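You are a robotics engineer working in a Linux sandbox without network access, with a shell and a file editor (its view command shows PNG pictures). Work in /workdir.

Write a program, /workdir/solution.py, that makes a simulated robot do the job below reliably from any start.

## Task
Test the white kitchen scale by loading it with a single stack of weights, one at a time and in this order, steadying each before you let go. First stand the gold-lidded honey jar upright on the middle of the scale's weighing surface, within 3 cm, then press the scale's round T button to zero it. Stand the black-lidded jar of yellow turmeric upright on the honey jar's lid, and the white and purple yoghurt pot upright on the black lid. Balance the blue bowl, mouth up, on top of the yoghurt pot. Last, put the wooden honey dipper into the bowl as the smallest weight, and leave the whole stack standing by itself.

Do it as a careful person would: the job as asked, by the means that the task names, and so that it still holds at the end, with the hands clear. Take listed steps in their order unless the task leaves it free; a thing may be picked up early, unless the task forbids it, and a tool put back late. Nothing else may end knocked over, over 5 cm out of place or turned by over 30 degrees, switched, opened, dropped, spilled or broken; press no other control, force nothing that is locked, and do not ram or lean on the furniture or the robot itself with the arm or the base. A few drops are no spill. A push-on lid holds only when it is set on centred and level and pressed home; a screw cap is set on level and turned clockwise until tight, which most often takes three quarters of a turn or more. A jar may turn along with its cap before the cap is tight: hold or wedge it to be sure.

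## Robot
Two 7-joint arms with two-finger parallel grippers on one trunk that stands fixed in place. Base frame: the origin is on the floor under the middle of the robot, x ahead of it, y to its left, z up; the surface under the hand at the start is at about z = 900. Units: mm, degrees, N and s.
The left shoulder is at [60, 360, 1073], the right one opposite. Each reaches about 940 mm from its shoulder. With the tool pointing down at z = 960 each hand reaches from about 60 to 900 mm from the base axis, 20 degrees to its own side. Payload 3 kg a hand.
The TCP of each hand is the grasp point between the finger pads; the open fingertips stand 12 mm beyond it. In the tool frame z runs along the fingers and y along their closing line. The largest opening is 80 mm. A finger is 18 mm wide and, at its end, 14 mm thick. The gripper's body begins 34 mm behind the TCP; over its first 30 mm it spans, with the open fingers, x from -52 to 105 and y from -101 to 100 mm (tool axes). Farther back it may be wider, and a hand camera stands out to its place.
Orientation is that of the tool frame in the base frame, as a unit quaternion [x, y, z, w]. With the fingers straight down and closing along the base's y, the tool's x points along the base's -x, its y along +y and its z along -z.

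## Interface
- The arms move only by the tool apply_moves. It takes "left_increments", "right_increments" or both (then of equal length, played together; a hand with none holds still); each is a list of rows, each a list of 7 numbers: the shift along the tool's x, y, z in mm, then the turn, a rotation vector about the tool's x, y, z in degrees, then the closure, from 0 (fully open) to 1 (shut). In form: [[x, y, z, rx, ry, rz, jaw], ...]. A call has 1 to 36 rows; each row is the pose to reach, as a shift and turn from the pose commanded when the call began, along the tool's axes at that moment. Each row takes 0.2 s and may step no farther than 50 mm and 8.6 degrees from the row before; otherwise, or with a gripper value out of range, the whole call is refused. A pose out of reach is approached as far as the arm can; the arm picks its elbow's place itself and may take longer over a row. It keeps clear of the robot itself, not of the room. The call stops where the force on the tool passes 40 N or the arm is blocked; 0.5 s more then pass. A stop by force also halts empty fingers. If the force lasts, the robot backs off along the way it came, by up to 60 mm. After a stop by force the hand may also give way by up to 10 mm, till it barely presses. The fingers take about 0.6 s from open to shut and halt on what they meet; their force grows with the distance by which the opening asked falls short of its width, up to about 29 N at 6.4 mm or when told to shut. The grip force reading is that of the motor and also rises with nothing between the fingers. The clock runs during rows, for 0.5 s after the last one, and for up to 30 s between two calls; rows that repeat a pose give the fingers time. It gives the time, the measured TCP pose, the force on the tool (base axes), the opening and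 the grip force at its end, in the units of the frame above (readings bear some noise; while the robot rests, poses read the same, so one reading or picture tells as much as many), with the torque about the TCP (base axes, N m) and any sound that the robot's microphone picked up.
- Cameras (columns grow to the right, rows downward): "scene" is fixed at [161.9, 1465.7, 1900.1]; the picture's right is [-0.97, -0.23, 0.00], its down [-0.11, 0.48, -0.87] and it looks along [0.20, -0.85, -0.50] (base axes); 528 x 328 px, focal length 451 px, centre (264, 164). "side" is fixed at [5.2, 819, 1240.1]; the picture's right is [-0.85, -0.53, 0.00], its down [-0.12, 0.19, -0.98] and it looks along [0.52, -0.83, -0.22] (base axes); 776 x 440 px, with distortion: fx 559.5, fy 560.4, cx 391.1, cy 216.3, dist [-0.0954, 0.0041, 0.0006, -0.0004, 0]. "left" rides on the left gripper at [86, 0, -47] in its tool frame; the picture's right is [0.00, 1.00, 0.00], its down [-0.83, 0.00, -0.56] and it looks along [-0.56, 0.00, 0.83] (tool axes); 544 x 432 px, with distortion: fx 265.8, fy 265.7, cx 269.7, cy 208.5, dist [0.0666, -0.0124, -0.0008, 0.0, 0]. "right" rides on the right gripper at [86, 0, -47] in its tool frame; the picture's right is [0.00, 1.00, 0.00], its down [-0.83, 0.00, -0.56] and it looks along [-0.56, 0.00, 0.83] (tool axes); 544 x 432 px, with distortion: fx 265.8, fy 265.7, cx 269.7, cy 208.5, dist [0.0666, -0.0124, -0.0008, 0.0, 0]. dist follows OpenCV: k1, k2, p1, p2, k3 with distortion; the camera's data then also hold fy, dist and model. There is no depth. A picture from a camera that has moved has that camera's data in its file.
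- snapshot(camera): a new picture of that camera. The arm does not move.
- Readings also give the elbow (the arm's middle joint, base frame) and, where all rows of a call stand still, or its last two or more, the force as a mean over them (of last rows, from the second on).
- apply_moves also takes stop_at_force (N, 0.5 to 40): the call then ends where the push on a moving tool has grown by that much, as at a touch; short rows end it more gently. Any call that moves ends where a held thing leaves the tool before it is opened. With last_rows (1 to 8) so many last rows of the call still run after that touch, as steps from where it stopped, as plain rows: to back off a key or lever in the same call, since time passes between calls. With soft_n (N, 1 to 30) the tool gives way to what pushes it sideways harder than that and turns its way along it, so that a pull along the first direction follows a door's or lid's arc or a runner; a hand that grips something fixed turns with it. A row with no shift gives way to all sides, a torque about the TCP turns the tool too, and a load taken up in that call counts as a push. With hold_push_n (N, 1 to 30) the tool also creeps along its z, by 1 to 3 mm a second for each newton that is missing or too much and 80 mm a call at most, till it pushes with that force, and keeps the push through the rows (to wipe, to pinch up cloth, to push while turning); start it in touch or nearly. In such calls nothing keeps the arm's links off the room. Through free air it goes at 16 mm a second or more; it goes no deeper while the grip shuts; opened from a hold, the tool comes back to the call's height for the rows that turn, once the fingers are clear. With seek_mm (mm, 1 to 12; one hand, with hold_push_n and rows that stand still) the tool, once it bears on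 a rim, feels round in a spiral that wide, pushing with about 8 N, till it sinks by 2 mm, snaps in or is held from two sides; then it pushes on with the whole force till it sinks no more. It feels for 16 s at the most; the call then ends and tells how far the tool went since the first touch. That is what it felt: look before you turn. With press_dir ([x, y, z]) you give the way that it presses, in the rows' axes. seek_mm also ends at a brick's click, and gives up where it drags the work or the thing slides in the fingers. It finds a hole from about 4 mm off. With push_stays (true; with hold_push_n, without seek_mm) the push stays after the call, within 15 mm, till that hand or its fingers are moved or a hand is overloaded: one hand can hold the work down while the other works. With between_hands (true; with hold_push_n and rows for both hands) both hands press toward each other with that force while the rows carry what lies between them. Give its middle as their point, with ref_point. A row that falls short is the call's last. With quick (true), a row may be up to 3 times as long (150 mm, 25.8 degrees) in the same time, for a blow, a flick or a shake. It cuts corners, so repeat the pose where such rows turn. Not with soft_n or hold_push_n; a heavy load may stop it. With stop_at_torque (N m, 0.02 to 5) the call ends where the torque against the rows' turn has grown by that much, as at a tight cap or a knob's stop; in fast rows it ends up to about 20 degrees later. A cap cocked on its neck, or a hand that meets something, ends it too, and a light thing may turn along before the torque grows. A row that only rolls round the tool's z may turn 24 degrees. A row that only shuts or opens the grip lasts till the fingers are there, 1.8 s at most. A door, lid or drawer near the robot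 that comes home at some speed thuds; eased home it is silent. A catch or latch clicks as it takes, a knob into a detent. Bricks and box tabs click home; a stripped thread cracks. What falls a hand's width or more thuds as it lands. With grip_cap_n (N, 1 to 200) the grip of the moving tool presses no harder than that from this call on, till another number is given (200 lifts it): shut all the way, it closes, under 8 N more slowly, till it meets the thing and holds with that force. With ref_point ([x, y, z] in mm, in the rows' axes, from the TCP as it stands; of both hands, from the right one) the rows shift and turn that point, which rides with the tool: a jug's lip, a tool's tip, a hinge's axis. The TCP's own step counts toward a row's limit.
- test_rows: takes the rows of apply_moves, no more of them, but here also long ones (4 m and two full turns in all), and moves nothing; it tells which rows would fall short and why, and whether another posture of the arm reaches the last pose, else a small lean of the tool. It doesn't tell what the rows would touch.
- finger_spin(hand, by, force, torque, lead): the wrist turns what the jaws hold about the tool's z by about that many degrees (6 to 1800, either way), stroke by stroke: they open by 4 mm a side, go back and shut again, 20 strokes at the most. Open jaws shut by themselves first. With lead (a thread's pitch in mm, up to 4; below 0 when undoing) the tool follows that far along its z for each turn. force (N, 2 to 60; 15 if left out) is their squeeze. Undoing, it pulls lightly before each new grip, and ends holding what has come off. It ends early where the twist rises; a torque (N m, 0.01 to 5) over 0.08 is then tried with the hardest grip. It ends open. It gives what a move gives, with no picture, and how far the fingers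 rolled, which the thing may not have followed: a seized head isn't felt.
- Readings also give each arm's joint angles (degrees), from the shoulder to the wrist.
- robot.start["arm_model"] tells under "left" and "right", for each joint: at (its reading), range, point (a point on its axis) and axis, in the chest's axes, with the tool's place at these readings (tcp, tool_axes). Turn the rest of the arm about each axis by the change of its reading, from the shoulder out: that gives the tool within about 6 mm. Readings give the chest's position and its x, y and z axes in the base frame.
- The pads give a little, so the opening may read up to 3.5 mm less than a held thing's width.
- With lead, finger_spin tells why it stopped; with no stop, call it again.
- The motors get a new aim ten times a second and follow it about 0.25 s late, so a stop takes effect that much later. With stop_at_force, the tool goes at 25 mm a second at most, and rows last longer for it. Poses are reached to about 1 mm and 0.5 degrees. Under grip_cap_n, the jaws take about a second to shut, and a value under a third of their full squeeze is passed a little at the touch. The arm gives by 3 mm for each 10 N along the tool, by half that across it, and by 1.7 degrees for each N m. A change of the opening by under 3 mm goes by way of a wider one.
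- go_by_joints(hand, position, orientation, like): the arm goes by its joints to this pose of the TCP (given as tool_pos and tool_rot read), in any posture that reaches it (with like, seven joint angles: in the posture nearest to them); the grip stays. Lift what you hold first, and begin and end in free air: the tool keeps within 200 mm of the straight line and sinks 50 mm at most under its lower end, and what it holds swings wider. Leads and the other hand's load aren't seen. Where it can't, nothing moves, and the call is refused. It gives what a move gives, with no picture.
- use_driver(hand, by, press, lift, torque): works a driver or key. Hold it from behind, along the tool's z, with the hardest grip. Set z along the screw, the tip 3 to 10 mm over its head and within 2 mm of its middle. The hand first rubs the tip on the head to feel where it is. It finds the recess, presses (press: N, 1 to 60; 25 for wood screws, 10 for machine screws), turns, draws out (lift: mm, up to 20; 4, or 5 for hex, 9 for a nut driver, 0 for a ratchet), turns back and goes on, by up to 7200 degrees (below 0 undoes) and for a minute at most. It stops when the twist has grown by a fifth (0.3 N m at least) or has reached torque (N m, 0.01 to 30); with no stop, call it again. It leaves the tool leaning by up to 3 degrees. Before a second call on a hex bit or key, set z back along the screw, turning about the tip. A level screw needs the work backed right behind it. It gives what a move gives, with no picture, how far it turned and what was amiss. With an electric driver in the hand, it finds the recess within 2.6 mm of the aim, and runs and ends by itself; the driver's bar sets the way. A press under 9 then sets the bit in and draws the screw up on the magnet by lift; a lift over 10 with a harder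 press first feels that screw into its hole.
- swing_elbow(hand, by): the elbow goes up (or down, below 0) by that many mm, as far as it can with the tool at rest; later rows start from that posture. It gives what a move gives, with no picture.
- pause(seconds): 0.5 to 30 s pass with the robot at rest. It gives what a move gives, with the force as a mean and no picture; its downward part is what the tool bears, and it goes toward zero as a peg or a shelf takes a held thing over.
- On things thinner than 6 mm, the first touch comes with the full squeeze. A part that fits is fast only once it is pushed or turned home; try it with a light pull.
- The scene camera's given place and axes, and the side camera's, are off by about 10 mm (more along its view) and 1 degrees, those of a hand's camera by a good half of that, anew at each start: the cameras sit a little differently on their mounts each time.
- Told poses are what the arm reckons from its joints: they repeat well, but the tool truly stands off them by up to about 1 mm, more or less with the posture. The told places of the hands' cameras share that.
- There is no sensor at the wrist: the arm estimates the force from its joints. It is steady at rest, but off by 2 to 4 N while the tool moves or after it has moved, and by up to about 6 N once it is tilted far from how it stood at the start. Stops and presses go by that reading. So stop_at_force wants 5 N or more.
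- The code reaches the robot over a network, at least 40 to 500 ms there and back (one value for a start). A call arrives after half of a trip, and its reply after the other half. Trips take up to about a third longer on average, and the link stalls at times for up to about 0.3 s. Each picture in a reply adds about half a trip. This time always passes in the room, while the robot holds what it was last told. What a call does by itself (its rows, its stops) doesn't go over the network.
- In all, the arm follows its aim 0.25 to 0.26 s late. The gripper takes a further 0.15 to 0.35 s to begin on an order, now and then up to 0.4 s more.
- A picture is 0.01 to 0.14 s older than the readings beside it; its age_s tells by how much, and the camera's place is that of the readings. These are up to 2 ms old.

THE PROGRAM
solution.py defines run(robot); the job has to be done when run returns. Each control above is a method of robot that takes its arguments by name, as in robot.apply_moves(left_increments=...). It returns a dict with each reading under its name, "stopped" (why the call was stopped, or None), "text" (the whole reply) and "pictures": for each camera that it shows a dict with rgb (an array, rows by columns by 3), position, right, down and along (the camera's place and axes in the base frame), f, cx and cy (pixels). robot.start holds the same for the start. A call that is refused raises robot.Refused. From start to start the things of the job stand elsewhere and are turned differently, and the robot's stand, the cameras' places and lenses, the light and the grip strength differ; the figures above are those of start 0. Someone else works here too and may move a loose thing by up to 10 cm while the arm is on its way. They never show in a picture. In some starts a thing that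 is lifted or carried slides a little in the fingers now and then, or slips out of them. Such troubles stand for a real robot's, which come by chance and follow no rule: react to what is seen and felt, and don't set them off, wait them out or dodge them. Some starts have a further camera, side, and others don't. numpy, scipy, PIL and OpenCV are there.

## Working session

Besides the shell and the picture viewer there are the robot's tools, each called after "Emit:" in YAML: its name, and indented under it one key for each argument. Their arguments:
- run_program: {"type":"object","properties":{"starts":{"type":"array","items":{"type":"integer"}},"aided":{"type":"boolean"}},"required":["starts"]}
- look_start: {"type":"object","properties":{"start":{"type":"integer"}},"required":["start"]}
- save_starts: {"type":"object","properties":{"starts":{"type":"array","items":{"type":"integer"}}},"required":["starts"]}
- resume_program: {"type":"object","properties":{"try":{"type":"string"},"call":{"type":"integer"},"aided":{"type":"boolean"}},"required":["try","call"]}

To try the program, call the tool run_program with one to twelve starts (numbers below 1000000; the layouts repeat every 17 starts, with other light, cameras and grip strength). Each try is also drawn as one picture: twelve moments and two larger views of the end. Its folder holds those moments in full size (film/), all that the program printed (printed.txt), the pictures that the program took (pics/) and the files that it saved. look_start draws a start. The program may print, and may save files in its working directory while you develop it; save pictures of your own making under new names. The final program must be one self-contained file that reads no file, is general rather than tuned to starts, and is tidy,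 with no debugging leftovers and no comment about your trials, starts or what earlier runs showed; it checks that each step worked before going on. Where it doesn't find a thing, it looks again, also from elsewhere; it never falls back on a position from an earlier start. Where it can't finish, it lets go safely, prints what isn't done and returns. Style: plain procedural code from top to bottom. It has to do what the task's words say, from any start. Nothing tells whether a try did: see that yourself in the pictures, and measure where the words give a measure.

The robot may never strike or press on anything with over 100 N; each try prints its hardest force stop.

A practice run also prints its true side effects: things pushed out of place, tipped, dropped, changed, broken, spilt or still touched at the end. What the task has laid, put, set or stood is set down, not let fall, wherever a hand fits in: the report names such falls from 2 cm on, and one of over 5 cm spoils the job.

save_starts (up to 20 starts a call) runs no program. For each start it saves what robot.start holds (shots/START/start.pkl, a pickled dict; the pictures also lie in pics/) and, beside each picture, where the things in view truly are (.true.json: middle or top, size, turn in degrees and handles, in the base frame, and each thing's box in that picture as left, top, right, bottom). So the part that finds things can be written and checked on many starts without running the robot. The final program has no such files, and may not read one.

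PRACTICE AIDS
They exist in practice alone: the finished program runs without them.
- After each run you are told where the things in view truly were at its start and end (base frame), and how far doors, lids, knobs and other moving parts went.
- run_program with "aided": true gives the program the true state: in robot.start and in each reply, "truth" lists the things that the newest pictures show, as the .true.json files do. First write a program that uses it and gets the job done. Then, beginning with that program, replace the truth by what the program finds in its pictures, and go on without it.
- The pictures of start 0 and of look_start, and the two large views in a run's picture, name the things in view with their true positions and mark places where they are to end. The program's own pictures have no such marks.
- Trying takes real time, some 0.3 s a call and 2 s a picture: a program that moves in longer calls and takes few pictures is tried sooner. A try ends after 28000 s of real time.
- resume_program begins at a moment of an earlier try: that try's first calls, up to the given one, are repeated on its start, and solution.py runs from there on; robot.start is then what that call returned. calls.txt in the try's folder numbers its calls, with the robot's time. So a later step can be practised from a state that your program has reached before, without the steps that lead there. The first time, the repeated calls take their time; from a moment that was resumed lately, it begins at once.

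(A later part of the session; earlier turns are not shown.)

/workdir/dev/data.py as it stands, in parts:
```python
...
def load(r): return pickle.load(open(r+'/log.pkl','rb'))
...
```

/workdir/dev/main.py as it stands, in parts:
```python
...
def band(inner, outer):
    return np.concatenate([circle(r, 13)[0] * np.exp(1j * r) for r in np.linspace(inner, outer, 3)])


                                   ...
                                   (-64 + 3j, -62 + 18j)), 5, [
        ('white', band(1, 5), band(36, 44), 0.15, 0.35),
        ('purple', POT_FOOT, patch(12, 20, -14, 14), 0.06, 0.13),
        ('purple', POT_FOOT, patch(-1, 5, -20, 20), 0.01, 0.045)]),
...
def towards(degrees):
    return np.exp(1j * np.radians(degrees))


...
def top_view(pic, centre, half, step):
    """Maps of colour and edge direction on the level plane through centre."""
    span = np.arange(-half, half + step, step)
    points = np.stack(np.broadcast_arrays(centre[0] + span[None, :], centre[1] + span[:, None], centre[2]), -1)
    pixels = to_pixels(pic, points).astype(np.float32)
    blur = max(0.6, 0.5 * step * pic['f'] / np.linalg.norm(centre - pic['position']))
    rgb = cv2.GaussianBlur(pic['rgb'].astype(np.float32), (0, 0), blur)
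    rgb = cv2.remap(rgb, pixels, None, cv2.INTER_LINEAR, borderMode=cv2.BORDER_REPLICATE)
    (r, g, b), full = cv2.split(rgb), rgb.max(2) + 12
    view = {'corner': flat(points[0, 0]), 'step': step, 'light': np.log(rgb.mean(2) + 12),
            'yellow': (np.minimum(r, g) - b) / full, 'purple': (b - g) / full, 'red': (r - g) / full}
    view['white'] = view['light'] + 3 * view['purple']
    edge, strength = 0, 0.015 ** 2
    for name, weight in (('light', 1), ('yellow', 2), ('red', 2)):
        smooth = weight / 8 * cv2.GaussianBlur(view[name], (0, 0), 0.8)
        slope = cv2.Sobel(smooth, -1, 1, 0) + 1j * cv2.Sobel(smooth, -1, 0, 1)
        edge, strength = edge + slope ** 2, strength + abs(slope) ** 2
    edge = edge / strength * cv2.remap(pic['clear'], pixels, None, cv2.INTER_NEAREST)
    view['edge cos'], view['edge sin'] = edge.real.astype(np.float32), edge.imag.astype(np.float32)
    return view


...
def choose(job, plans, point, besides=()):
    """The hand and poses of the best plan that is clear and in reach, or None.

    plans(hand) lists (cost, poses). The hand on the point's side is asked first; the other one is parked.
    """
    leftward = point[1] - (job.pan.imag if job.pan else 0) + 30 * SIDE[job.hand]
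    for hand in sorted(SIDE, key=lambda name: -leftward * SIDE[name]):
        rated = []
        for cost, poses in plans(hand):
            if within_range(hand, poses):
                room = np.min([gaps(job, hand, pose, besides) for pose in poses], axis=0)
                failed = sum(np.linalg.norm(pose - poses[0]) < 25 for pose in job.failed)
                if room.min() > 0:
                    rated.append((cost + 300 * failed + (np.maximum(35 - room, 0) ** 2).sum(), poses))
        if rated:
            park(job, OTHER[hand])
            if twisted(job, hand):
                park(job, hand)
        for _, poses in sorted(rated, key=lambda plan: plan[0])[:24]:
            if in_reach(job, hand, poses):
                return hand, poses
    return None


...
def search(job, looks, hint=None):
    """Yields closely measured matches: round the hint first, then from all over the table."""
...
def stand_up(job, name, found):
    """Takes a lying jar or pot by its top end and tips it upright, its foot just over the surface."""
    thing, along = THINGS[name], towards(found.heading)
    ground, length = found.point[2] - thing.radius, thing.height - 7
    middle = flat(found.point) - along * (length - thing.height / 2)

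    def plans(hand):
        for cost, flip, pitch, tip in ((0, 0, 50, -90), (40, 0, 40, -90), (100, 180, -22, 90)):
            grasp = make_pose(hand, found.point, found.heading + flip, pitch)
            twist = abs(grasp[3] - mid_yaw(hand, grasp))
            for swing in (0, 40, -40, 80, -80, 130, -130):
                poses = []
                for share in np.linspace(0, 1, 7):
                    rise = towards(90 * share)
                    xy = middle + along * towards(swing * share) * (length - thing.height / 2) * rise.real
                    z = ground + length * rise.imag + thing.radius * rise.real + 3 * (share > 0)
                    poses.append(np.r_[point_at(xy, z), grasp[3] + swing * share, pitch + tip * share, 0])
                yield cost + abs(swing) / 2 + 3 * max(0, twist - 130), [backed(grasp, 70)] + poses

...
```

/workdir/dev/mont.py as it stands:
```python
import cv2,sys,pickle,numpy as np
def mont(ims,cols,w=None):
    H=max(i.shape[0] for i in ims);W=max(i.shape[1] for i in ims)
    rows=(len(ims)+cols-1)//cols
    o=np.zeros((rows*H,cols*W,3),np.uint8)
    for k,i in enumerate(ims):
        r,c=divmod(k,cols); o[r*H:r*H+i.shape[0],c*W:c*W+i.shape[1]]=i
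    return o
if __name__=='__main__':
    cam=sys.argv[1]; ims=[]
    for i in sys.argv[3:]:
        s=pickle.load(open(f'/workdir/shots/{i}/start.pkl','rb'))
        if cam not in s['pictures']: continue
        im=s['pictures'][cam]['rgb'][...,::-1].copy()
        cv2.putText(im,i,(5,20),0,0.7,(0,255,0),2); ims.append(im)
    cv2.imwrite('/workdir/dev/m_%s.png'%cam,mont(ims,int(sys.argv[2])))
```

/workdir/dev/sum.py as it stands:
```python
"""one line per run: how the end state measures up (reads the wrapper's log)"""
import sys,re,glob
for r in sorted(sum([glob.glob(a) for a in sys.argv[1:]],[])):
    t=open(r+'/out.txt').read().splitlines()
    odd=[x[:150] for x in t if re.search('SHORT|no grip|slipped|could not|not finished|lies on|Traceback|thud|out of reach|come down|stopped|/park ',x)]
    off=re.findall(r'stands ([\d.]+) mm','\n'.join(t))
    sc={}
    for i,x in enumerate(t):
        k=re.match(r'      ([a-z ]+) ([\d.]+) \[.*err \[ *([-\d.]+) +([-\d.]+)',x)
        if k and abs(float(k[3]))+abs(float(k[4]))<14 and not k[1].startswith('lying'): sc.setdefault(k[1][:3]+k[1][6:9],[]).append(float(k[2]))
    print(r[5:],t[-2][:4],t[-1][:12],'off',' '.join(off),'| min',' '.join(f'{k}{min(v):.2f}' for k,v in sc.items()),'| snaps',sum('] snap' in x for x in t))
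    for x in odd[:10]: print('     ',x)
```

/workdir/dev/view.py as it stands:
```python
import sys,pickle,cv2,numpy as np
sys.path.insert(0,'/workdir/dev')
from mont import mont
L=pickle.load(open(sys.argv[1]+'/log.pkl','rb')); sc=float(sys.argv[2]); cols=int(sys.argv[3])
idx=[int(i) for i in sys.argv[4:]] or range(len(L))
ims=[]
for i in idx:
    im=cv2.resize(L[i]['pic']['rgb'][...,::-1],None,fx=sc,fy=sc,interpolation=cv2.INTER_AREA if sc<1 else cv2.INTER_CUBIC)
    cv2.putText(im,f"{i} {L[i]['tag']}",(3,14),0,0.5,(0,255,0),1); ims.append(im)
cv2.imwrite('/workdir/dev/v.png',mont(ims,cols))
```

```bash
cd /workdir; python3 - <<'E'
s=open('dev/main.py').read()
def rep(old,new):
    global s
    assert s.count(old)==1,old
    s=s.replace(old,new)
rep("""        ('white', band(1, 5), band(36, 44), 0.15, 0.35),
""","""        ('purple', band(2, 14), band(72, 80), 0.02, 0.05),
""")
rep("""    view['white'] = view['light'] + 3 * view['purple']
""","")
rep('''    """Takes a lying jar or pot by its top end and tips it upright, its foot just over the surface."""
''','''    """Takes a lying jar or pot by its top end and tips it upright, its foot just over the surface.

    Where the arm can't do that, the thing is only swung round, so that the next try comes from another side.
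    """
''')
rep("""        for cost, flip, pitch, tip in ((0, 0, 50, -90), (40, 0, 40, -90), (100, 180, -22, 90)):
""","""        for cost, flip, pitch, tip in ((0, 0, 50, -90), (40, 0, 40, -90), (100, 180, -22, 90),
                                       (900, 0, 0, 0), (900, 180, 0, 0)):
""")
rep("""            for swing in (0, 40, -40, 80, -80, 130, -130):
""","""            for swing in (0, 40, -40, 80, -80, 130, -130) if tip else (80, -80):
""")
rep("rise = towards(90 * share)","rise = towards(abs(tip) * share)")
rep("key=lambda plan: plan[0])[:24]:","key=lambda plan: plan[0])[:25]:")
open('dev/main.py','w').write(s)
E
grep -n "white" dev/main.py; grep -n "KNOCKED" -B3 runs/026_start149/out.txt | cut -c1-150; sed -n 96,104p runs/026_start149/calls.txt
```

```text
55-      lying yoghurt pot 0.54 [613.9  92.6 934. ] -26 err [28.9 -2.4]
56-[91] grip left [587.3  95.3 957.5] w 62.6 F [-1.0, -1.6, 2.3]  
57-[95] grip left [611.3 115.6 957.9] w 79.8 F [0.3, -0.9, 1.7]  
58:KNOCKED
96 214.8 s pause
97 216.8 s apply_moves
98 221.8 s pause
99 223.3 s apply_moves
100 227.7 s apply_moves
101 228.2 s test_rows
102 231.0 s apply_moves
103 231.5 s snapshot
104 232.5 s test_rows
```

Emit:
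run_program:
  starts: [149,146,151,152,153,154]
  aided: true

```text
start 149: the program ran to its end; ended at 972 s after 492 calls; force stops 1, the hardest at 41 N; side effects: none; picture: runs/027_start149/film.png
truly, at the start (base frame, mm): honey jar middle [449.0, -395.0, 948.0], turned -8.0 degrees; kitchen scale pan top [588.0, -50.0, 918.0], turned -90.0 degrees; kitchen scale tare button middle [484.0, -105.0, 919.0], slid to -0.0 (shut 0.0, open 2.0); turmeric jar middle [545.0, 262.0, 943.0], turned -104.0 degrees; lid middle [449.0, -395.0, 992.0], turned -8.0 degrees; yoghurt pot middle [585.0, 95.0, 934.0], turned 154.0 degrees; black jar lid middle [545.0, 262.0, 982.0], turned -105.0 degrees; cereal bowl middle [650.0, -283.0, 934.0], turned -90.0 degrees; honey dipper middle [927.0, -198.0, 908.0], turned -132.0 degrees; cooktop plus key middle [678.0, 376.0, 958.0], slid to -0.0 (shut 0.0, open 2.0); kitchen scale middle [570.0, -50.0, 909.0], turned -90.0 degrees; cooktop minus key middle [678.0, 427.0, 958.0], slid to -0.0 (shut 0.0, open 2.0); tea strainer middle [665.0, -550.0, 924.0], turned 82.0 degrees; wooden spoon middle [780.0, 265.0, 908.0], turned 2.0 degrees
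truly, at the end (base frame, mm): honey jar middle [588.0, -51.0, 966.0], turned -93.0 degrees; kitchen scale pan top [588.0, -50.0, 918.0], turned -90.0 degrees; kitchen scale tare button middle [484.0, -105.0, 919.0], slid to -0.0 (shut 0.0, open 2.0); turmeric jar middle [587.0, -51.0, 1060.0], turned -28.0 degrees; lid middle [588.0, -51.0, 1010.0], turned -93.0 degrees; yoghurt pot middle [586.0, -51.0, 1141.0], turned 138.0 degrees; black jar lid middle [587.0, -51.0, 1099.0], turned -28.0 degrees; cereal bowl middle [584.0, -49.0, 1208.0], turned -87.0 degrees; honey dipper middle [585.0, -48.0, 1204.0], turned -148.0 degrees
truly, parts that move: kitchen scale tare button slides from 0 (shut) to 2 (open) mm: -0 at the start, -0 to 1.5 on the way, -0 at the end; cooktop plus key slides from 0 (shut) to 2 (open) mm: -0 at the start, -0 to -0 on the way, -0 at the end; cooktop minus key slides from 0 (shut) to 2 (open) mm: -0 at the start, -0 to -0 on the way, -0 at the end; cooktop power key slides from 0 (shut) to 2 (open) mm: -0 at the start, -0 to -0 on the way, -0 at the end; top drawer unit drawer slides from 0 (shut) to 475 (open) mm: 0 at the start, 0 to 0 on the way, 0 at the end; pan cupboard drawer slides from 0 (shut) to 475 (open) mm: 0 at the start, 0 to 0 on the way, 0 at the end; second drawer unit drawer slides from 0 (shut) to 475 (open) mm: 0 at the start, 0 to 0 on the way, 0 at the end; tea cupboard drawer slides from 0 (shut) to 475 (open) mm: 0 at the start, 0 to 0 on the way, 0 at the end

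start 146: the program ran to its end; ended at 513 s after 305 calls; force stops 0; side effects: none; picture: runs/027_start146/film.png
truly, at the start (base frame, mm): honey jar middle [308.0, -227.0, 948.0], turned -142.0 degrees; kitchen scale pan top [488.0, 50.0, 918.0], turned -90.0 degrees; turmeric jar middle [563.0, 286.0, 943.0], turned 92.0 degrees; lid middle [308.0, -227.0, 992.0], turned -142.0 degrees; yoghurt pot middle [362.0, 303.0, 934.0], turned 35.0 degrees; black jar lid middle [563.0, 286.0, 982.0], turned 92.0 degrees; cereal bowl middle [550.0, -183.0, 934.0], turned -90.0 degrees; honey dipper middle [827.0, -98.0, 908.0], turned -132.0 degrees; cooktop plus key middle [578.0, 476.0, 958.0], slid to -0.0 (shut 0.0, open 2.0); wooden spoon middle [680.0, 365.0, 908.0], turned 2.0 degrees; cooktop minus key middle [578.0, 527.0, 958.0], slid to -0.0 (shut 0.0, open 2.0); steel saucepan middle [730.0, 657.0, 1020.0], turned 106.0 degrees; dried flower middle [744.0, 154.0, 921.0], turned -90.0 degrees; induction cooktop middle [715.0, 570.0, 929.0], turned -90.0 degrees; dried flower middle [794.0, 175.0, 922.0], turned -90.0 degrees; tea strainer middle [565.0, -450.0, 924.0], turned 82.0 degrees
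truly, at the end (base frame, mm): honey jar middle [489.0, 49.0, 966.0], turned -140.0 degrees; kitchen scale pan top [488.0, 50.0, 918.0], turned -90.0 degrees; kitchen scale tare button middle [384.0, -5.0, 919.0], slid to -0.0 (shut 0.0, open 2.0); turmeric jar middle [486.0, 50.0, 1060.0], turned 82.0 degrees; lid middle [489.0, 49.0, 1010.0], turned -140.0 degrees; yoghurt pot middle [488.0, 50.0, 1141.0], turned 30.0 degrees; black jar lid middle [486.0, 50.0, 1099.0], turned 82.0 degrees; cereal bowl middle [495.0, 53.0, 1208.0], turned -87.0 degrees; honey dipper middle [499.0, 56.0, 1205.0], turned -136.0 degrees; cooktop plus key middle [578.0, 476.0, 958.0], slid to -0.0 (shut 0.0, open 2.0); cooktop minus key middle [578.0, 527.0, 958.0], slid to -0.0 (shut 0.0, open 2.0); tea strainer middle [565.0, -450.0, 924.0], turned 82.0 degrees; teaspoon middle [350.0, -600.0, 907.0], turned -90.0 degrees
truly, parts that move: cooktop plus key slides from 0 (shut) to 2 (open) mm: -0 at the start, -0 to -0 on the way, -0 at the end; cooktop minus key slides from 0 (shut) to 2 (open) mm: -0 at the start, -0 to -0 on the way, -0 at the end; kitchen scale tare button slides from 0 (shut) to 2 (open) mm: -0 at the start, -0 to 1.6 on the way, -0 at the end; top drawer unit drawer slides from 0 (shut) to 475 (open) mm: 0 at the start, 0 to 0 on the way, 0 at the end; cooktop power key slides from 0 (shut) to 2 (open) mm: -0 at the start, -0 to -0 on the way, -0 at the end; second drawer unit drawer slides from 0 (shut) to 475 (open) mm: 0 at the start, 0 to 0 on the way, 0 at the end; tea cupboard drawer slides from 0 (shut) to 475 (open) mm: 0 at the start, 0 to 0 on the way, 0 at the end

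start 151: the program ran to its end; ended at 631 s after 300 calls; force stops 0; side effects: none; picture: runs/027_start151/film.png
truly, at the start (base frame, mm): honey jar middle [505.0, -195.0, 948.0], turned -47.0 degrees; kitchen scale pan top [588.0, 50.0, 918.0], turned -90.0 degrees; kitchen scale tare button middle [484.0, -5.0, 919.0], slid to -0.0 (shut 0.0, open 2.0); turmeric jar middle [614.0, 209.0, 943.0], turned -57.0 degrees; lid middle [505.0, -195.0, 992.0], turned -47.0 degrees; yoghurt pot middle [430.0, 308.0, 934.0], turned 109.0 degrees; black jar lid middle [614.0, 209.0, 982.0], turned -57.0 degrees; cereal bowl middle [650.0, -183.0, 934.0], turned -90.0 degrees; honey dipper middle [927.0, -98.0, 908.0], turned -132.0 degrees; kitchen scale middle [570.0, 50.0, 909.0], turned -90.0 degrees; cooktop plus key middle [678.0, 476.0, 958.0], slid to -0.0 (shut 0.0, open 2.0); tea strainer middle [665.0, -450.0, 924.0], turned 82.0 degrees; wooden spoon middle [780.0, 365.0, 908.0], turned 2.0 degrees; dried flower middle [844.0, 154.0, 921.0], turned -90.0 degrees; cooktop minus key middle [678.0, 527.0, 958.0], slid to -0.0 (shut 0.0, open 2.0)
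truly, at the end (base frame, mm): honey jar middle [588.0, 50.0, 966.0], turned -48.0 degrees; kitchen scale pan top [588.0, 50.0, 918.0], turned -90.0 degrees; kitchen scale tare button middle [484.0, -5.0, 919.0], slid to -0.0 (shut 0.0, open 2.0); turmeric jar middle [587.0, 49.0, 1060.0], turned -98.0 degrees; lid middle [588.0, 50.0, 1010.0], turned -48.0 degrees; yoghurt pot middle [588.0, 48.0, 1141.0], turned 110.0 degrees; black jar lid middle [587.0, 49.0, 1099.0], turned -98.0 degrees; cereal bowl middle [587.0, 48.0, 1208.0], turned -87.0 degrees; honey dipper middle [590.0, 49.0, 1205.0], turned -144.0 degrees
truly, parts that move: kitchen scale tare button slides from 0 (shut) to 2 (open) mm: -0 at the start, -0 to 1.5 on the way, -0 at the end; cooktop plus key slides from 0 (shut) to 2 (open) mm: -0 at the start, -0 to -0 on the way, -0 at the end; cooktop minus key slides from 0 (shut) to 2 (open) mm: -0 at the start, -0 to -0 on the way, -0 at the end; top drawer unit drawer slides from 0 (shut) to 475 (open) mm: 0 at the start, 0 to 0 on the way, 0 at the end; second drawer unit drawer slides from 0 (shut) to 475 (open) mm: 0 at the start, 0 to 0 on the way, 0 at the end; pan cupboard drawer slides from 0 (shut) to 475 (open) mm: 0 at the start, 0 to 0 on the way, 0 at the end

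start 152: the program ran to its end; ended at 659 s after 365 calls; force stops 0; side effects: none; picture: runs/027_start152/film.png
truly, at the start (base frame, mm): honey jar middle [353.0, -235.0, 948.0], turned 4.0 degrees; kitchen scale pan top [538.0, 50.0, 918.0], turned -90.0 degrees; kitchen scale tare button middle [434.0, -5.0, 919.0], slid to -0.0 (shut 0.0, open 2.0); turmeric jar middle [717.0, 202.0, 943.0], turned 85.0 degrees; lid middle [353.0, -235.0, 992.0], turned 4.0 degrees; yoghurt pot middle [421.0, 281.0, 934.0], turned 69.0 degrees; black jar lid middle [717.0, 202.0, 982.0], turned 85.0 degrees; cereal bowl middle [600.0, -183.0, 934.0], turned -90.0 degrees; honey dipper middle [877.0, -98.0, 908.0], turned -132.0 degrees; tea strainer middle [615.0, -450.0, 924.0], turned 82.0 degrees; kitchen scale middle [520.0, 50.0, 909.0], turned -90.0 degrees; glass mug middle [748.0, -450.0, 961.0], turned -125.0 degrees
truly, at the end (base frame, mm): honey jar middle [539.0, 51.0, 966.0], turned 4.0 degrees; kitchen scale pan top [538.0, 50.0, 918.0], turned -90.0 degrees; kitchen scale tare button middle [434.0, -5.0, 919.0], slid to -0.0 (shut 0.0, open 2.0); turmeric jar middle [539.0, 52.0, 1060.0], turned -154.0 degrees; lid middle [539.0, 51.0, 1010.0], turned 4.0 degrees; yoghurt pot middle [541.0, 53.0, 1141.0], turned 76.0 degrees; black jar lid middle [539.0, 52.0, 1099.0], turned -154.0 degrees; cereal bowl middle [539.0, 53.0, 1208.0], turned -89.0 degrees; honey dipper middle [540.0, 54.0, 1205.0], turned -140.0 degrees; cooktop plus key middle [628.0, 476.0, 958.0], slid to -0.0 (shut 0.0, open 2.0); teaspoon middle [400.0, -600.0, 907.0], turned -90.0 degrees
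truly, parts that move: kitchen scale tare button slides from 0 (shut) to 2 (open) mm: -0 at the start, -0 to 1.5 on the way, -0 at the end; cooktop plus key slides from 0 (shut) to 2 (open) mm: -0 at the start, -0 to -0 on the way, -0 at the end; cooktop minus key slides from 0 (shut) to 2 (open) mm: -0 at the start, -0 to -0 on the way, -0 at the end; top drawer unit drawer slides from 0 (shut) to 475 (open) mm: 0 at the start, 0 to 0 on the way, 0 at the end; tea cupboard drawer slides from 0 (shut) to 475 (open) mm: 0 at the start, 0 to 0 on the way, 0 at the end; second drawer unit drawer slides from 0 (shut) to 475 (open) mm: 0 at the start, 0 to 0 on the way, 0 at the end; cooktop power key slides from 0 (shut) to 2 (open) mm: -0 at the start, -0 to -0 on the way, -0 at the end

start 153: the program ran to its end; ended at 540 s after 317 calls; force stops 0; side effects: none; picture: runs/027_start153/film.png
truly, at the start (base frame, mm): honey jar middle [367.0, -266.0, 948.0], turned 114.0 degrees; kitchen scale pan top [438.0, 0.0, 918.0], turned -90.0 degrees; turmeric jar middle [578.0, 158.0, 943.0], turned -170.0 degrees; lid middle [367.0, -266.0, 992.0], turned 114.0 degrees; yoghurt pot middle [336.0, 325.0, 934.0], turned -123.0 degrees; black jar lid middle [578.0, 158.0, 982.0], turned -170.0 degrees; cereal bowl middle [500.0, -233.0, 934.0], turned -90.0 degrees; honey dipper middle [777.0, -148.0, 908.0], turned -132.0 degrees; tea strainer middle [515.0, -500.0, 924.0], turned 82.0 degrees; kitchen scale middle [420.0, 0.0, 909.0], turned -90.0 degrees; glass mug middle [648.0, -500.0, 961.0], turned -125.0 degrees; dried flower middle [694.0, 104.0, 921.0], turned -90.0 degrees; glass mug middle [740.0, -12.0, 969.0], turned -90.0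 degrees; cooktop plus key middle [528.0, 426.0, 958.0], slid to -0.0 (shut 0.0, open 2.0); wooden spoon middle [630.0, 315.0, 908.0], turned 2.0 degrees; dried flower middle [743.0, 125.0, 922.0], turned -90.0 degrees
truly, at the end (base frame, mm): honey jar middle [439.0, 0.0, 966.0], turned 75.0 degrees; kitchen scale pan top [438.0, 0.0, 918.0], turned -90.0 degrees; kitchen scale tare button middle [334.0, -55.0, 919.0], slid to -0.0 (shut 0.0, open 2.0); turmeric jar middle [439.0, 0.0, 1060.0], turned -170.0 degrees; lid middle [439.0, 0.0, 1010.0], turned 75.0 degrees; yoghurt pot middle [439.0, 0.0, 1141.0], turned -88.0 degrees; black jar lid middle [439.0, 0.0, 1099.0], turned -170.0 degrees; cereal bowl middle [439.0, 2.0, 1208.0], turned -88.0 degrees; honey dipper middle [444.0, 7.0, 1205.0], turned -134.0 degrees; cooktop plus key middle [528.0, 426.0, 958.0], slid to -0.0 (shut 0.0, open 2.0); cooktop minus key middle [528.0, 477.0, 958.0], slid to -0.0 (shut 0.0, open 2.0); tea strainer middle [515.0, -500.0, 924.0], turned 82.0 degrees; cooktop power key middle [528.0, 611.0, 958.0], slid to -0.0 (shut 0.0, open 2.0)
truly, parts that move: cooktop plus key slides from 0 (shut) to 2 (open) mm: -0 at the start, -0 to -0 on the way, -0 at the end; cooktop minus key slides from 0 (shut) to 2 (open) mm: -0 at the start, -0 to -0 on the way, -0 at the end; kitchen scale tare button slides from 0 (shut) to 2 (open) mm: -0 at the start, -0 to 1.5 on the way, -0 at the end; cooktop power key slides from 0 (shut) to 2 (open) mm: -0 at the start, -0 to -0 on the way, -0 at the end; top drawer unit drawer slides from 0 (shut) to 475 (open) mm: 0 at the start, 0 to 0 on the way, 0 at the end; second drawer unit drawer slides from 0 (shut) to 475 (open) mm: 0 at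 the start, 0 to 0 on the way, 0 at the end; pan cupboard drawer slides from 0 (shut) to 475 (open) mm: 0 at the start, 0 to 0 on the way, 0 at the end

start 154: the program ran to its end; ended at 666 s after 367 calls; force stops 0; side effects: none; picture: runs/027_start154/film.png
truly, at the start (base frame, mm): honey jar middle [337.0, -388.0, 948.0], turned 175.0 degrees; kitchen scale pan top [488.0, 50.0, 918.0], turned -90.0 degrees; kitchen scale tare button middle [384.0, -5.0, 919.0], slid to -0.0 (shut 0.0, open 2.0); turmeric jar middle [617.0, 196.0, 943.0], turned -144.0 degrees; lid middle [337.0, -388.0, 992.0], turned 175.0 degrees; yoghurt pot middle [369.0, 286.0, 934.0], turned -123.0 degrees; black jar lid middle [617.0, 196.0, 982.0], turned -144.0 degrees; cereal bowl middle [550.0, -183.0, 934.0], turned -90.0 degrees; honey dipper middle [827.0, -98.0, 908.0], turned -132.0 degrees; cooktop plus key middle [578.0, 476.0, 958.0], slid to -0.0 (shut 0.0, open 2.0); tea strainer middle [565.0, -450.0, 924.0], turned 82.0 degrees; wooden spoon middle [680.0, 365.0, 908.0], turned 2.0 degrees; cooktop minus key middle [578.0, 527.0, 958.0], slid to -0.0 (shut 0.0, open 2.0); glass mug middle [698.0, -450.0, 961.0], turned -125.0 degrees; kitchen scale middle [470.0, 50.0, 909.0], turned -90.0 degrees; steel saucepan middle [730.0, 657.0, 1020.0], turned 106.0 degrees
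truly, at the end (base frame, mm): honey jar middle [489.0, 49.0, 966.0], turned 178.0 degrees; kitchen scale pan top [488.0, 50.0, 918.0], turned -90.0 degrees; kitchen scale tare button middle [384.0, -5.0, 919.0], slid to -0.0 (shut 0.0, open 2.0); turmeric jar middle [489.0, 49.0, 1060.0], turned -145.0 degrees; lid middle [489.0, 49.0, 1010.0], turned 178.0 degrees; yoghurt pot middle [487.0, 52.0, 1141.0], turned -117.0 degrees; black jar lid middle [489.0, 50.0, 1099.0], turned -145.0 degrees; cereal bowl middle [491.0, 53.0, 1208.0], turned -86.0 degrees; honey dipper middle [498.0, 59.0, 1206.0], turned -137.0 degrees; cooktop plus key middle [578.0, 476.0, 958.0], slid to -0.0 (shut 0.0, open 2.0); cooktop minus key middle [578.0, 527.0, 958.0], slid to -0.0 (shut 0.0, open 2.0); tea strainer middle [565.0, -450.0, 924.0], turned 82.0 degrees; teaspoon middle [350.0, -600.0, 907.0], turned -90.0 degrees
truly, parts that move: kitchen scale tare button slides from 0 (shut) to 2 (open) mm: -0 at the start, -0 to 1.5 on the way, -0 at the end; cooktop plus key slides from 0 (shut) to 2 (open) mm: -0 at the start, -0 to -0 on the way, -0 at the end; cooktop minus key slides from 0 (shut) to 2 (open) mm: -0 at the start, -0 to -0 on the way, -0 at the end; top drawer unit drawer slides from 0 (shut) to 475 (open) mm: 0 at the start, 0 to 0 on the way, 0 at the end; tea cupboard drawer slides from 0 (shut) to 475 (open) mm: 0 at the start, 0 to 0 on the way, 0 at the end; cooktop power key slides from 0 (shut) to 2 (open) mm: -0 at the start, -0 to -0 on the way, -0 at the end; second drawer unit drawer slides from 0 (shut) to 475 (open) mm: 0 at the start, 0 to 0 on the way, 0 at the end
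```

```bash
cd /workdir; python3 dev/sum.py 'runs/027_start149' 'runs/027_start152' 'runs/027_start154' | cut -c1-190; echo; grep -n "passed its limit\|KNOCKED\|lies on\|no grip\|SHORT\|stands\|out of reach\|left the tool" runs/027_start149/out.txt | cut -c1-190
```

```text
027_start149 done clock 971.8  off 0.2 0.7 2.9 2.9 | min but0.93 honjar0.00 turic 0.42 yogt p0.00 bow0.76 dip0.81 dip in0.71 | snaps 95
      [20] SHORT left [ 511.7 -183.4 1106.4  -70.    20.     0. ] -> [ 494.6 -161.2 1105.5  -69.7   20.3   -0.1]
      [63] SHORT right [ 350. -400. 1290.    0.   20.    0.] -> [ 395.7 -381.6 1106.6  128.2   58.6   -1.3]
      [64] measure/look_at/choose/park right [ 350.8 -399.7 1289.9] w 79.8 F [0.4, 0.7, -1.7]  
      the honey jar lies on its side; standing it up
      the honey jar lies on its side; standing it up
      the turmeric jar lies on its side; standing it up
      the turmeric jar lies on its side; standing it up
      [362] SHORT left [ 537.9  243.2  985.5 -204.4   68.     0. ] -> [ 547.8  240.6  993.2 -204.4   53.2    0.2]
      the yoghurt pot lies on its side; standing it up
      [407] add_to_stack/stand_up/<genexpr>/glide left [610.6 115.2 974.2] w 64.8 F [-3.8, -0.2, 3.9] stopped in row 12 (left hand): the force on the tool p
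027_start152 done clock 658.7  off 2.7 0.2 0.9 2.6 | min but0.93 honjar0.00 turic 0.26 yogt p0.16 bow0.80 dip0.83 dip in0.70 | snaps 52
      [89] SHORT left [ 389.6  274.3  957.4 -169.9   66.     0. ] -> [ 391.   274.7  958.4 -170.1   63.4   -0.4]
      [92] SHORT left [ 389.6  274.3 1057.4 -169.9   66.     0. ] -> [ 390.7  274.4  962.5 -169.5   63.9    0.3]
      [102] SHORT left [ 350.  400. 1290.    0.   20.    0.] -> [ 390.7  307.5 1099.5 -138.4   57.3    3.3]
      [103] measure/look_at/choose/park right [ 350.1 -400.2 1289.9] w 80.0 F [-2.5, -1.4, 0.9]  
      the honey jar lies on its side; standing it up
      the turmeric jar lies on its side; standing it up
      the turmeric jar lies on its side; standing it up
      the turmeric jar lies on its side; standing it up
      the yoghurt pot lies on its side; standing it up
      [283] measure/look_at/choose/park right [ 347.8 -398.6 1290.3] w 79.5 F [-2.1, -0.6, 0.5]  
027_start154 done clock 666.2  off 0.5 0.2 1.9 3.5 | min but0.92 honjar0.00 turic 0.95 yogt p0.95 bow0.77 dip0.81 dip in0.72 | snaps 60
      the honey jar lies on its side; standing it up
      the turmeric jar lies on its side; standing it up
      the yoghurt pot lies on its side; standing it up
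      [237] add_to_stack/stack_on/let_go/glide left [ 489.9   49.6 1219.2] w 79.9 F [-0.9, 0.7, -1.5]  thud
      the yoghurt pot lies on its side; standing it up

12:[20] SHORT left [ 511.7 -183.4 1106.4  -70.    20.     0. ] -> [ 494.6 -161.2 1105.5  -69.7   20.3   -0.1]
43:[63] SHORT right [ 350. -400. 1290.    0.   20.    0.] -> [ 395.7 -381.6 1106.6  128.2   58.6   -1.3]
58:KNOCKED
65:the honey jar lies on its side; standing it up
78:the honey jar lies on its side; standing it up
98:the honey jar stands 0.2 mm off centre
246:the turmeric jar lies on its side; standing it up
256:the turmeric jar lies on its side; standing it up
258:[362] SHORT left [ 537.9  243.2  985.5 -204.4   68.     0. ] -> [ 547.8  240.6  993.2 -204.4   53.2    0.2]
274:the turmeric jar stands 0.7 mm off centre
281:the yoghurt pot lies on its side; standing it up
283:[407] add_to_stack/stand_up/<genexpr>/glide left [610.6 115.2 974.2] w 64.8 F [-3.8, -0.2, 3.9] stopped in row 12 (left hand): the force on the tool passed its limit at 41 N (the reading
296:the yoghurt pot stands 2.9 mm off centre
305:the bowl stands 2.9 mm off centre
322:done: the scale was zeroed and the whole stack stands
```

```bash
cd /workdir; f(){ sed 's/add_to_stack\///; s/measure\/look_at\/snap at/m/; s/look_at\/snap at/l/' | cut -c1-140; }; sed -n '99,118p;236,260p;275,292p' runs/027_start149/out.txt | f; echo ======; grep -n "thud" -B14 -A14 runs/027_start154/out.txt | f
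```

```text
[191] zero_scale/grip right [ 545.5  -87.3 1105.9] w 0.0 F [0.5, 0.3, -2.4]  
[194] zero_scale/touch_down/glide right [ 484.1 -105.5  931.4] w 0.0 F [0.4, 1.9, 1.5] touch click
[199] snap #32 right zero_scale/see_scale/l [ 546.1  -87.8 1107.4]
      button 0.98 [ 483.7 -105.2  920. ]  err [-0.3 -0.2]
      scale 0.87 [ 483.1 -105.   918. ] -0 
[203] snap #33 left search/m [ 599.2  210.6 1105.9]
      turmeric jar 0.45 [533.6 222.5 989.5]  err [ 4.6 21.5] tilt 90
      lying turmeric jar 0.73 [528. 201. 932.] -103 err [-1.  0.] tilt 90
[206] snap #34 left search/m [ 591.7  191.5 1105.8]
      turmeric jar 0.40 [532.  219.  989.5]  err [ 3. 18.] tilt 90
      lying turmeric jar 0.64 [528.4 203.  932. ] -103 err [-0.6  2. ] tilt 90
[209] snap #35 left search/m [ 560.   219.6 1115. ]
      turmeric jar 0.46 [523.2 212.5 989.5]  err [-5.8 11.5] tilt 90
      lying turmeric jar 0.62 [530. 205. 932.] -104 err [1. 4.] tilt 90
[212] snap #36 left locate/search/l [ 598.8  211.1 1156.8]
      turmeric jar 0.39 [534.4 222.1 989.5]  err [ 5.4 21.1] tilt 90
      lying turmeric jar 0.76 [528.2 201.3 932. ] -103 err [-0.8  0.3] tilt 90
[215] snap #37 left search/m [ 592.2  191.8 1105.3]
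      turmeric jar 0.40 [532.6 218.7 989.5]  err [ 3.6 17.7] tilt 90
      lying turmeric jar 0.64 [528.2 203.  932. ] -104 err [-0.8  2. ] tilt 90
      lying turmeric jar 0.51 [596.6 -62.8 932. ] 168 err [  67.6 -263.8] tilt 90
[322] snap #72 left search/m [ 565.7  125.4 1105.9]
      turmeric jar 0.50 [539.8 185.9 989.5]  err [ 10.8 -15.1] tilt 90
      lying turmeric jar 0.54 [528.8 200.2 932. ] -103 err [-0.2 -0.8] tilt 90
[325] snap #73 left search/m [ 602.6  175.2 1105.8]
      turmeric jar 0.39 [536.7 211.  989.5]  err [ 7.7 10. ] tilt 90
      lying turmeric jar 0.67 [528.1 204.3 932. ] -103 err [-0.9  3.3] tilt 90
[328] snap #74 left search/m [ 592.9  193.5 1105.9]
      turmeric jar 0.45 [532.2 219.1 989.5]  err [ 3.2 18.1] tilt 90
      lying turmeric jar 0.72 [528.4 202.7 932. ] -103 err [-0.6  1.7] tilt 90
the turmeric jar lies on its side; standing it up
[333] stand_up/take/grip left [528.1 202.1 932.2] w 52.8 F [-0.4, -1.0, -0.6]  
[341] stand_up/touch_down/glide left [572.4 224.3 932.1] w 52.8 F [-2.1, -0.3, -0.6] touch 
[342] stand_up/let_go/grip left [572.2 224.4 932. ] w 80.1 F [-1.2, -1.3, -0.2]  
[347] snap #75 left search/m [ 601.6  231.  1106.3]
      turmeric jar 0.42 [565.3 225.7 989.5]  err [-7.7 -1.3] tilt 90
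      lying turmeric jar 0.76 [575.8 226.5 932. ] -24 err [ 2.8 -0.5] tilt 90
[350] snap #76 left search/m [ 640.9  218.2 1105.7]
      turmeric jar 0.46 [582.3 222.1 989.5]  err [ 9.3 -4.9] tilt 90
      lying turmeric jar 0.72 [572.3 227.6 932. ] -24 err [-0.7  0.6] tilt 90
the turmeric jar lies on its side; standing it up
[356] stand_up/take/grip left [572.7 228.7 931.5] w 52.8 F [1.1, -0.8, 0.0]  
[362] SHORT left [ 537.9  243.2  985.5 -204.4   68.     0. ] -> [ 547.8  240.6  993.2 -204.4   53.2    0.2]
[363] stand_up/glide left [552.5 238.1 982.1] w 52.8 F [-0.3, -0.3, -1.0] touch 
[364] stand_up/let_go/grip left [551.9 238.7 981.4] w 80.1 F [-0.9, 0.0, 1.2]  
[393] snap #81 left search/m [ 673.9  102.1 1084.6]
      yoghurt pot 0.00 [612.3 114.4 967.5]  err [ 2.3 -2.6] tilt 83
      lying yoghurt pot 0.90 [631.4 135.2 934. ] 39 err [21.4 18.2] tilt 83
[396] snap #82 left search/m [ 695.   122.9 1083.8]
      yoghurt pot 0.00 [628.6 137.8 967.5]  err [18.6 20.8] tilt 83
      lying yoghurt pot 0.88 [628.2 132.5 934. ] 38 err [18.2 15.5] tilt 83
the yoghurt pot lies on its side; standing it up
[401] stand_up/take/grip left [628.1 132.  933.9] w 66.8 F [0.4, -3.2, 0.4]  
[407] stand_up/<genexpr>/glide left [610.6 115.2 974.2] w 64.8 F [-3.8, -0.2, 3.9] stopped in row 12 (left hand): the force on the tool pass
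[408] stand_up/glide left [612.8 117.  972.3] w 64.4 F [-0.7, -1.1, 4.0] touch 
[409] stand_up/let_go/grip left [612.3 116.8 970.9] w 79.4 F [-0.9, -2.3, -0.7]  
[414] snap #83 left search/m [ 671.6  103.  1084.1]
      yoghurt pot 0.97 [598.4 111.2 967.5]  err [0.4 0.2]
      lying yoghurt pot 0.53 [572.7 105.2 934. ] -164 err [-25.3  -5.8]
[418] snap #84 left stack_on/take/still_there/snap at [ 598.5  110.5 1008.5]
      yoghurt pot 0.93 [598.4 111.  967.5]  err [0.4 0. ]
[420] stack_on/take/grip left [598.3 111.8 952.4] w 62.6 F [-1.1, -1.1, 0.0]  
[424] stack_on/set_down/touch_down/glide left [ 587.7  -49.7 1159.3] w 62.3 F [-1.2, -0.3, 0.8] touch 
======
112-      lying yoghurt pot 0.79 [341.7 244.6 934. ] -113 err [ -9.3 -21.4] tilt 83
113-the yoghurt pot lies on its side; standing it up
114-[208] stand_up/take/grip left [341.7 244.4 933.8] w 66.9 F [0.1, -0.4, -1.2]  
115-[216] stand_up/touch_down/glide left [352.6 268.9 960.2] w 66.8 F [-1.5, -0.5, 1.5] touch 
116-[217] stand_up/let_go/grip left [352.6 268.9 960.2] w 79.9 F [-1.5, 0.2, 1.4]  
117-[222] snap #37 left search/m [ 416.5  259.5 1083.6]
118-      yoghurt pot 0.98 [351.6 262.3 967.5]  err [1.6 0.3]
119-      lying yoghurt pot 0.53 [369.1 279.  934. ] 46 err [19.1 17. ]
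120-[226] snap #38 left stack_on/take/still_there/snap at [ 351.   262.  1008.1]
121-      yoghurt pot 0.97 [352.4 261.9 967.5]  err [ 2.4 -0.1]
122-[228] stack_on/take/grip left [351.  262.2 952.4] w 61.9 F [-0.6, 0.3, -0.6]  
123-[232] stack_on/set_down/touch_down/glide left [ 489.8   49.7 1165.5] w 62.4 F [-0.9, 1.3, 0.1] touch 
124-[233] stack_on/set_down/touch_down/glide left [ 489.7   49.6 1165.5] w 62.4 F [-0.5, 1.1, 0.4] touch 
125-[236] stack_on/let_go/grip left [ 489.7   49.6 1165.4] w 79.9 F [-0.1, 1.1, -0.6]  
126:[237] stack_on/let_go/glide left [ 489.9   49.6 1219.2] w 79.9 F [-0.9, 0.7, -1.5]  thud
127-[240] snap #39 left count_stack/m [ 564.9   25.3 1305.5]
128-      yoghurt pot 0.00 [ 493.8   51.1 1174. ]  err [  37.8 -248.9] tilt 83
129-[243] snap #40 left count_stack/m [ 524.1   63.7 1298.6]
130-      yoghurt pot 0.00 [ 489.8   45.2 1174. ]  err [  33.8 -254.8] tilt 83
131-[246] snap #41 left count_stack/m [ 550.6   29.  1222. ]
132-      turmeric jar 0.98 [ 490.    49.2 1106.5]  err [ 1.  -0.8]
133-[249] snap #42 left search/m [ 551.6   30.2 1212.4]
134-      yoghurt pot 0.00 [490.8  53.9 985.5]  err [  34.8 -246.1] tilt 83
135-      lying yoghurt pot 0.00 [487.7  53.9 952. ] -4 err [  31.7 -246.1] tilt 83
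136-[252] snap #43 left search/m [ 503.3   54.2 1217.7]
137-      yoghurt pot 0.00 [490.6  48.3 985.5]  err [  34.6 -251.7] tilt 83
138-      lying yoghurt pot 0.13 [376. 105. 952.] 174 err [ -80. -195.] tilt 83
139-[257] snap #44 left locate/search/l [ 551.6   29.5 1156.1]
140-      yoghurt pot 0.45 [461.  247.8 967.5]  err [  5.  -52.2] tilt 83
```

```bash
cd /workdir; python3 dev/view.py runs/027_start154 0.8 3 37 38 39; python3 - <<'E'
import pickle
L=pickle.load(open('/workdir/runs/027_start154/log.pkl','rb'))
for i in (37,38,39):
    print(i,[t for t in L[i]['truth'] if t['name']=='yoghurt pot'])
E
sed -n 226,238p runs/027_start154/calls.txt | tr '\n' ';'; echo; grep -h -A3 "stack_on/take/grip.* w 6[1-4]" runs/02[2567]*/out.txt | grep "touch_down" | awk -F'[][]' '{print $4}' | awk '{print $3}' | sort -n | tr '\n' ' '
```

```text
37 [{'name': 'yoghurt pot', 'centre': [350.0, 262.0, 934.0], 'size': [68.0, 68.0, 67.0], 'yaw': -117.0, 'tilt': 0, 'foot_top_z': [900.0, 967.0]}]
38 [{'name': 'yoghurt pot', 'centre': [350.0, 262.0, 934.0], 'size': [68.0, 68.0, 67.0], 'yaw': -117.0, 'tilt': 0, 'foot_top_z': [900.0, 967.0]}]
39 [{'name': 'yoghurt pot', 'centre': [456.0, 300.0, 930.0], 'size': [68.0, 68.0, 67.0], 'yaw': -161.0, 'tilt': 83, 'foot_top_z': [879.0, 981.0]}]
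226 410.1 s snapshot;227 413.1 s apply_moves;228 415.0 s apply_moves;229 418.7 s apply_moves;230 422.6 s apply_moves;231 423.7 s apply_moves;232 426.2 s apply_moves;233 427.5 s apply_moves;234 428.7 s apply_moves;235 430.1 s pause;236 432.3 s apply_moves;237 434.4 s apply_moves;238 434.6 s test_rows;
1158.6 1159. 1159. 1159.2 1159.2 1159.2 1159.2 1159.3 1159.3 1159.3 1159.3 1159.4 1159.4 1159.4 1159.6 1159.7 1159.8 1159.9 1160. 1165. 1165. 1165.3 1165.3 1165.5 1165.5 
```

View /workdir/dev/v.png

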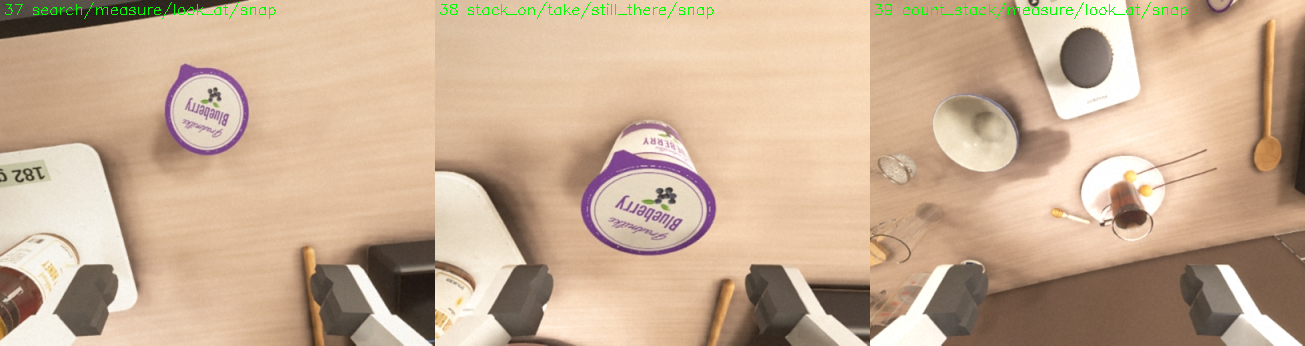

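```bash
cd /workdir; python3 - <<'E'
import glob,re
nom={'honey':1007,'turm':1096.5,'yog':1159}
for f in sorted(glob.glob('runs/0*/out.txt')):
    t=open(f).read().splitlines(); last=None
    for i,x in enumerate(t):
        k=re.search(r'set_down/touch_down/glide \w+ \[ *([-\d.]+) +([-\d.]+) +([-\d.]+) *\] w ([\d.]+)',x)
        if k:
            z=float(k[3]); n=min(nom,key=lambda n:abs(nom[n]-z))
            if 2.5<z-nom[n]<30 and last!=n and float(k[4])>40:
                last=n
                nxt=[y.strip()[:80] for y in t[i+1:i+9] if 'err' in y or 'thud' in y][:1]
                print(f[5:-8],n,'early %.1f'%(z-nom[n]),'at',k[1],k[2],'w',k[4],nxt)
E
```

```text
020_start120 yog early 6.0 at 489.2 49.3 w 62.6 ['yoghurt pot 0.96 [ 489.    54.2 1174. ]  err [0.  2.2]']
022_start118 yog early 6.0 at 540.4 51.3 w 63.2 ['yoghurt pot 0.95 [ 537.9   50.  1174. ]  err [-3.1  1. ]']
027_start154 yog early 6.5 at 489.8 49.7 w 62.4 ['[237] add_to_stack/stack_on/let_go/glide left [ 489.9   49.6 1219.2] w 79.9 F [-']
```

```bash
cd /workdir; cat > solution.py <<'E'
def run(robot):
    def tell(tag,cam='left'):
        r=robot.snapshot(camera=cam)
        print(tag,[(t['name'],t['centre'],t['tilt'],t['yaw']) for t in r['truth'] if t['name'] in('yoghurt pot','black jar lid')])
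    s=robot.start; print(s['left_tool_pos'],s['left_tool_rot'],s['left_gripper_width'],s['left_wrist_force'],s['left_ft_torque'])
    tell('held'); robot.snapshot(camera='scene')
    r=robot.apply_moves(left_increments=[[0,0,0,0,0,0,0]]); print(r['left_gripper_width'],r.get('heard')); tell('open')
    r=robot.apply_moves(left_increments=[[0,0,-4*i,0,0,0,0] for i in (1,2,3)]); print(r['left_wrist_force'],r.get('heard')); tell('up12')
    r=robot.apply_moves(left_increments=[[0,0,-10*i,0,0,0,0] for i in (1,2,3,4)]); print(r.get('heard')); tell('up52')
E
```

```text
(no output)
```

Emit:
resume_program:
  try: "runs/027_start154"
  call: 235
  aided: true

```text
start 154: the program ran to its end; ended at 437 s after 8 calls; force stops 0; side effects: yoghurt tipped; picture: runs/028_start154/film.png
truly, at the start (base frame, mm): honey jar middle [337.0, -388.0, 948.0], turned 175.0 degrees; kitchen scale pan top [488.0, 50.0, 918.0], turned -90.0 degrees; kitchen scale tare button middle [384.0, -5.0, 919.0], slid to -0.0 (shut 0.0, open 2.0); turmeric jar middle [617.0, 196.0, 943.0], turned -144.0 degrees; lid middle [337.0, -388.0, 992.0], turned 175.0 degrees; yoghurt pot middle [369.0, 286.0, 934.0], turned -123.0 degrees; black jar lid middle [617.0, 196.0, 982.0], turned -144.0 degrees; cereal bowl middle [550.0, -183.0, 934.0], turned -90.0 degrees; honey dipper middle [827.0, -98.0, 908.0], turned -132.0 degrees; cooktop plus key middle [578.0, 476.0, 958.0], slid to -0.0 (shut 0.0, open 2.0); tea strainer middle [565.0, -450.0, 924.0], turned 82.0 degrees; wooden spoon middle [680.0, 365.0, 908.0], turned 2.0 degrees; cooktop minus key middle [578.0, 527.0, 958.0], slid to -0.0 (shut 0.0, open 2.0); glass mug middle [698.0, -450.0, 961.0], turned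 -125.0 degrees; kitchen scale middle [470.0, 50.0, 909.0], turned -90.0 degrees; steel saucepan middle [730.0, 657.0, 1020.0], turned 106.0 degrees
truly, at the end (base frame, mm): honey jar middle [489.0, 49.0, 966.0], turned 178.0 degrees; kitchen scale pan top [488.0, 50.0, 918.0], turned -90.0 degrees; kitchen scale tare button middle [384.0, -5.0, 919.0], slid to -0.0 (shut 0.0, open 2.0); turmeric jar middle [489.0, 50.0, 1060.0], turned -145.0 degrees; lid middle [489.0, 49.0, 1010.0], turned 178.0 degrees; yoghurt pot middle [460.0, 267.0, 934.0], turned 133.0 degrees; black jar lid middle [489.0, 50.0, 1099.0], turned -145.0 degrees; cereal bowl middle [550.0, -183.0, 934.0], turned -90.0 degrees; honey dipper middle [827.0, -98.0, 908.0], turned -132.0 degrees; kitchen scale middle [470.0, 50.0, 909.0], turned -90.0 degrees; dried flower middle [744.0, 154.0, 921.0], turned -90.0 degrees; glass mug middle [790.0, 38.0, 969.0], turned -90.0 degrees; dried flower middle [794.0, 175.0, 922.0], turned -90.0 degrees; white plate middle [790.0, 48.0, 910.0], turned -90.0 degrees; tea strainer middle [565.0, -450.0, 924.0], turned 82.0 degrees; top drawer unit drawer middle [491.0, 50.0, 779.0], slid to 0.0 (shut 0.0, open 475.0)
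truly, parts that move: kitchen scale tare button slides from 0 (shut) to 2 (open) mm: -0 at the start, -0 to 1.5 on the way, -0 at the end; cooktop plus key slides from 0 (shut) to 2 (open) mm: -0 at the start, -0 to -0 on the way, -0 at the end; cooktop minus key slides from 0 (shut) to 2 (open) mm: -0 at the start, -0 to -0 on the way, -0 at the end; top drawer unit drawer slides from 0 (shut) to 475 (open) mm: 0 at the start, 0 to 0 on the way, 0 at the end; tea cupboard drawer slides from 0 (shut) to 475 (open) mm: 0 at the start, 0 to 0 on the way, 0 at the end; cooktop power key slides from 0 (shut) to 2 (open) mm: -0 at the start, -0 to -0 on the way, -0 at the end; second drawer unit drawer slides from 0 (shut) to 475 (open) mm: 0 at the start, 0 to 0 on the way, 0 at the end
[489.6, 49.5, 1165.2] [-0.001, 1.0, 0.001, -0.001] 62.4 [-0.3, 1.1, 2.0] [-0.06, -0.1, -0.09]
held [('yoghurt pot', [488.0, 50.0, 1140.0], 0, -117.0), ('black jar lid', [489.0, 50.0, 1099.0], 0, -145.0)]
79.9 None
open [('yoghurt pot', [487.0, 59.0, 1141.0], 0, -118.0), ('black jar lid', [489.0, 50.0, 1099.0], 0, -145.0)]
[-1.1, 0.7, -1.6] None
up12 [('yoghurt pot', [488.0, 63.0, 1144.0], 12, -118.0), ('black jar lid', [489.0, 50.0, 1099.0], 0, -145.0)]
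thud
up52 [('yoghurt pot', [460.0, 267.0, 934.0], 180, 133.0), ('black jar lid', [489.0, 50.0, 1099.0], 0, -145.0)]
```

```bash
cd /workdir; cat > solution.py <<'E'
def run(robot):
    def tell(tag,cam='left'):
        r=robot.snapshot(camera=cam)
        print(tag,[(t['name'],t['centre'],t['tilt']) for t in r['truth'] if t['name'] in('yoghurt pot','black jar lid')])
    s=robot.start; print(s['left_tool_pos'],s['left_wrist_force'])
    r=robot.apply_moves(left_increments=[[0,0,1.5,0,0,0,1],[0,0,3,0,0,0,1]]); print(r['left_tool_pos'],r['left_wrist_force'])
    r=robot.pause(seconds=0.8); print(r['left_tool_pos'],r['left_wrist_force']); tell('held')
    r=robot.apply_moves(left_increments=[[0,0,0,0,0,0,0]]); print(r['left_tool_pos'],r['left_gripper_width'],r.get('heard')); tell('open')
    r=robot.apply_moves(left_increments=[[0,0,-11*i,0,0,0,0] for i in (1,2,3,4,5)]); print(r.get('heard')); tell('up55')
E
```

```text
(no output)
```

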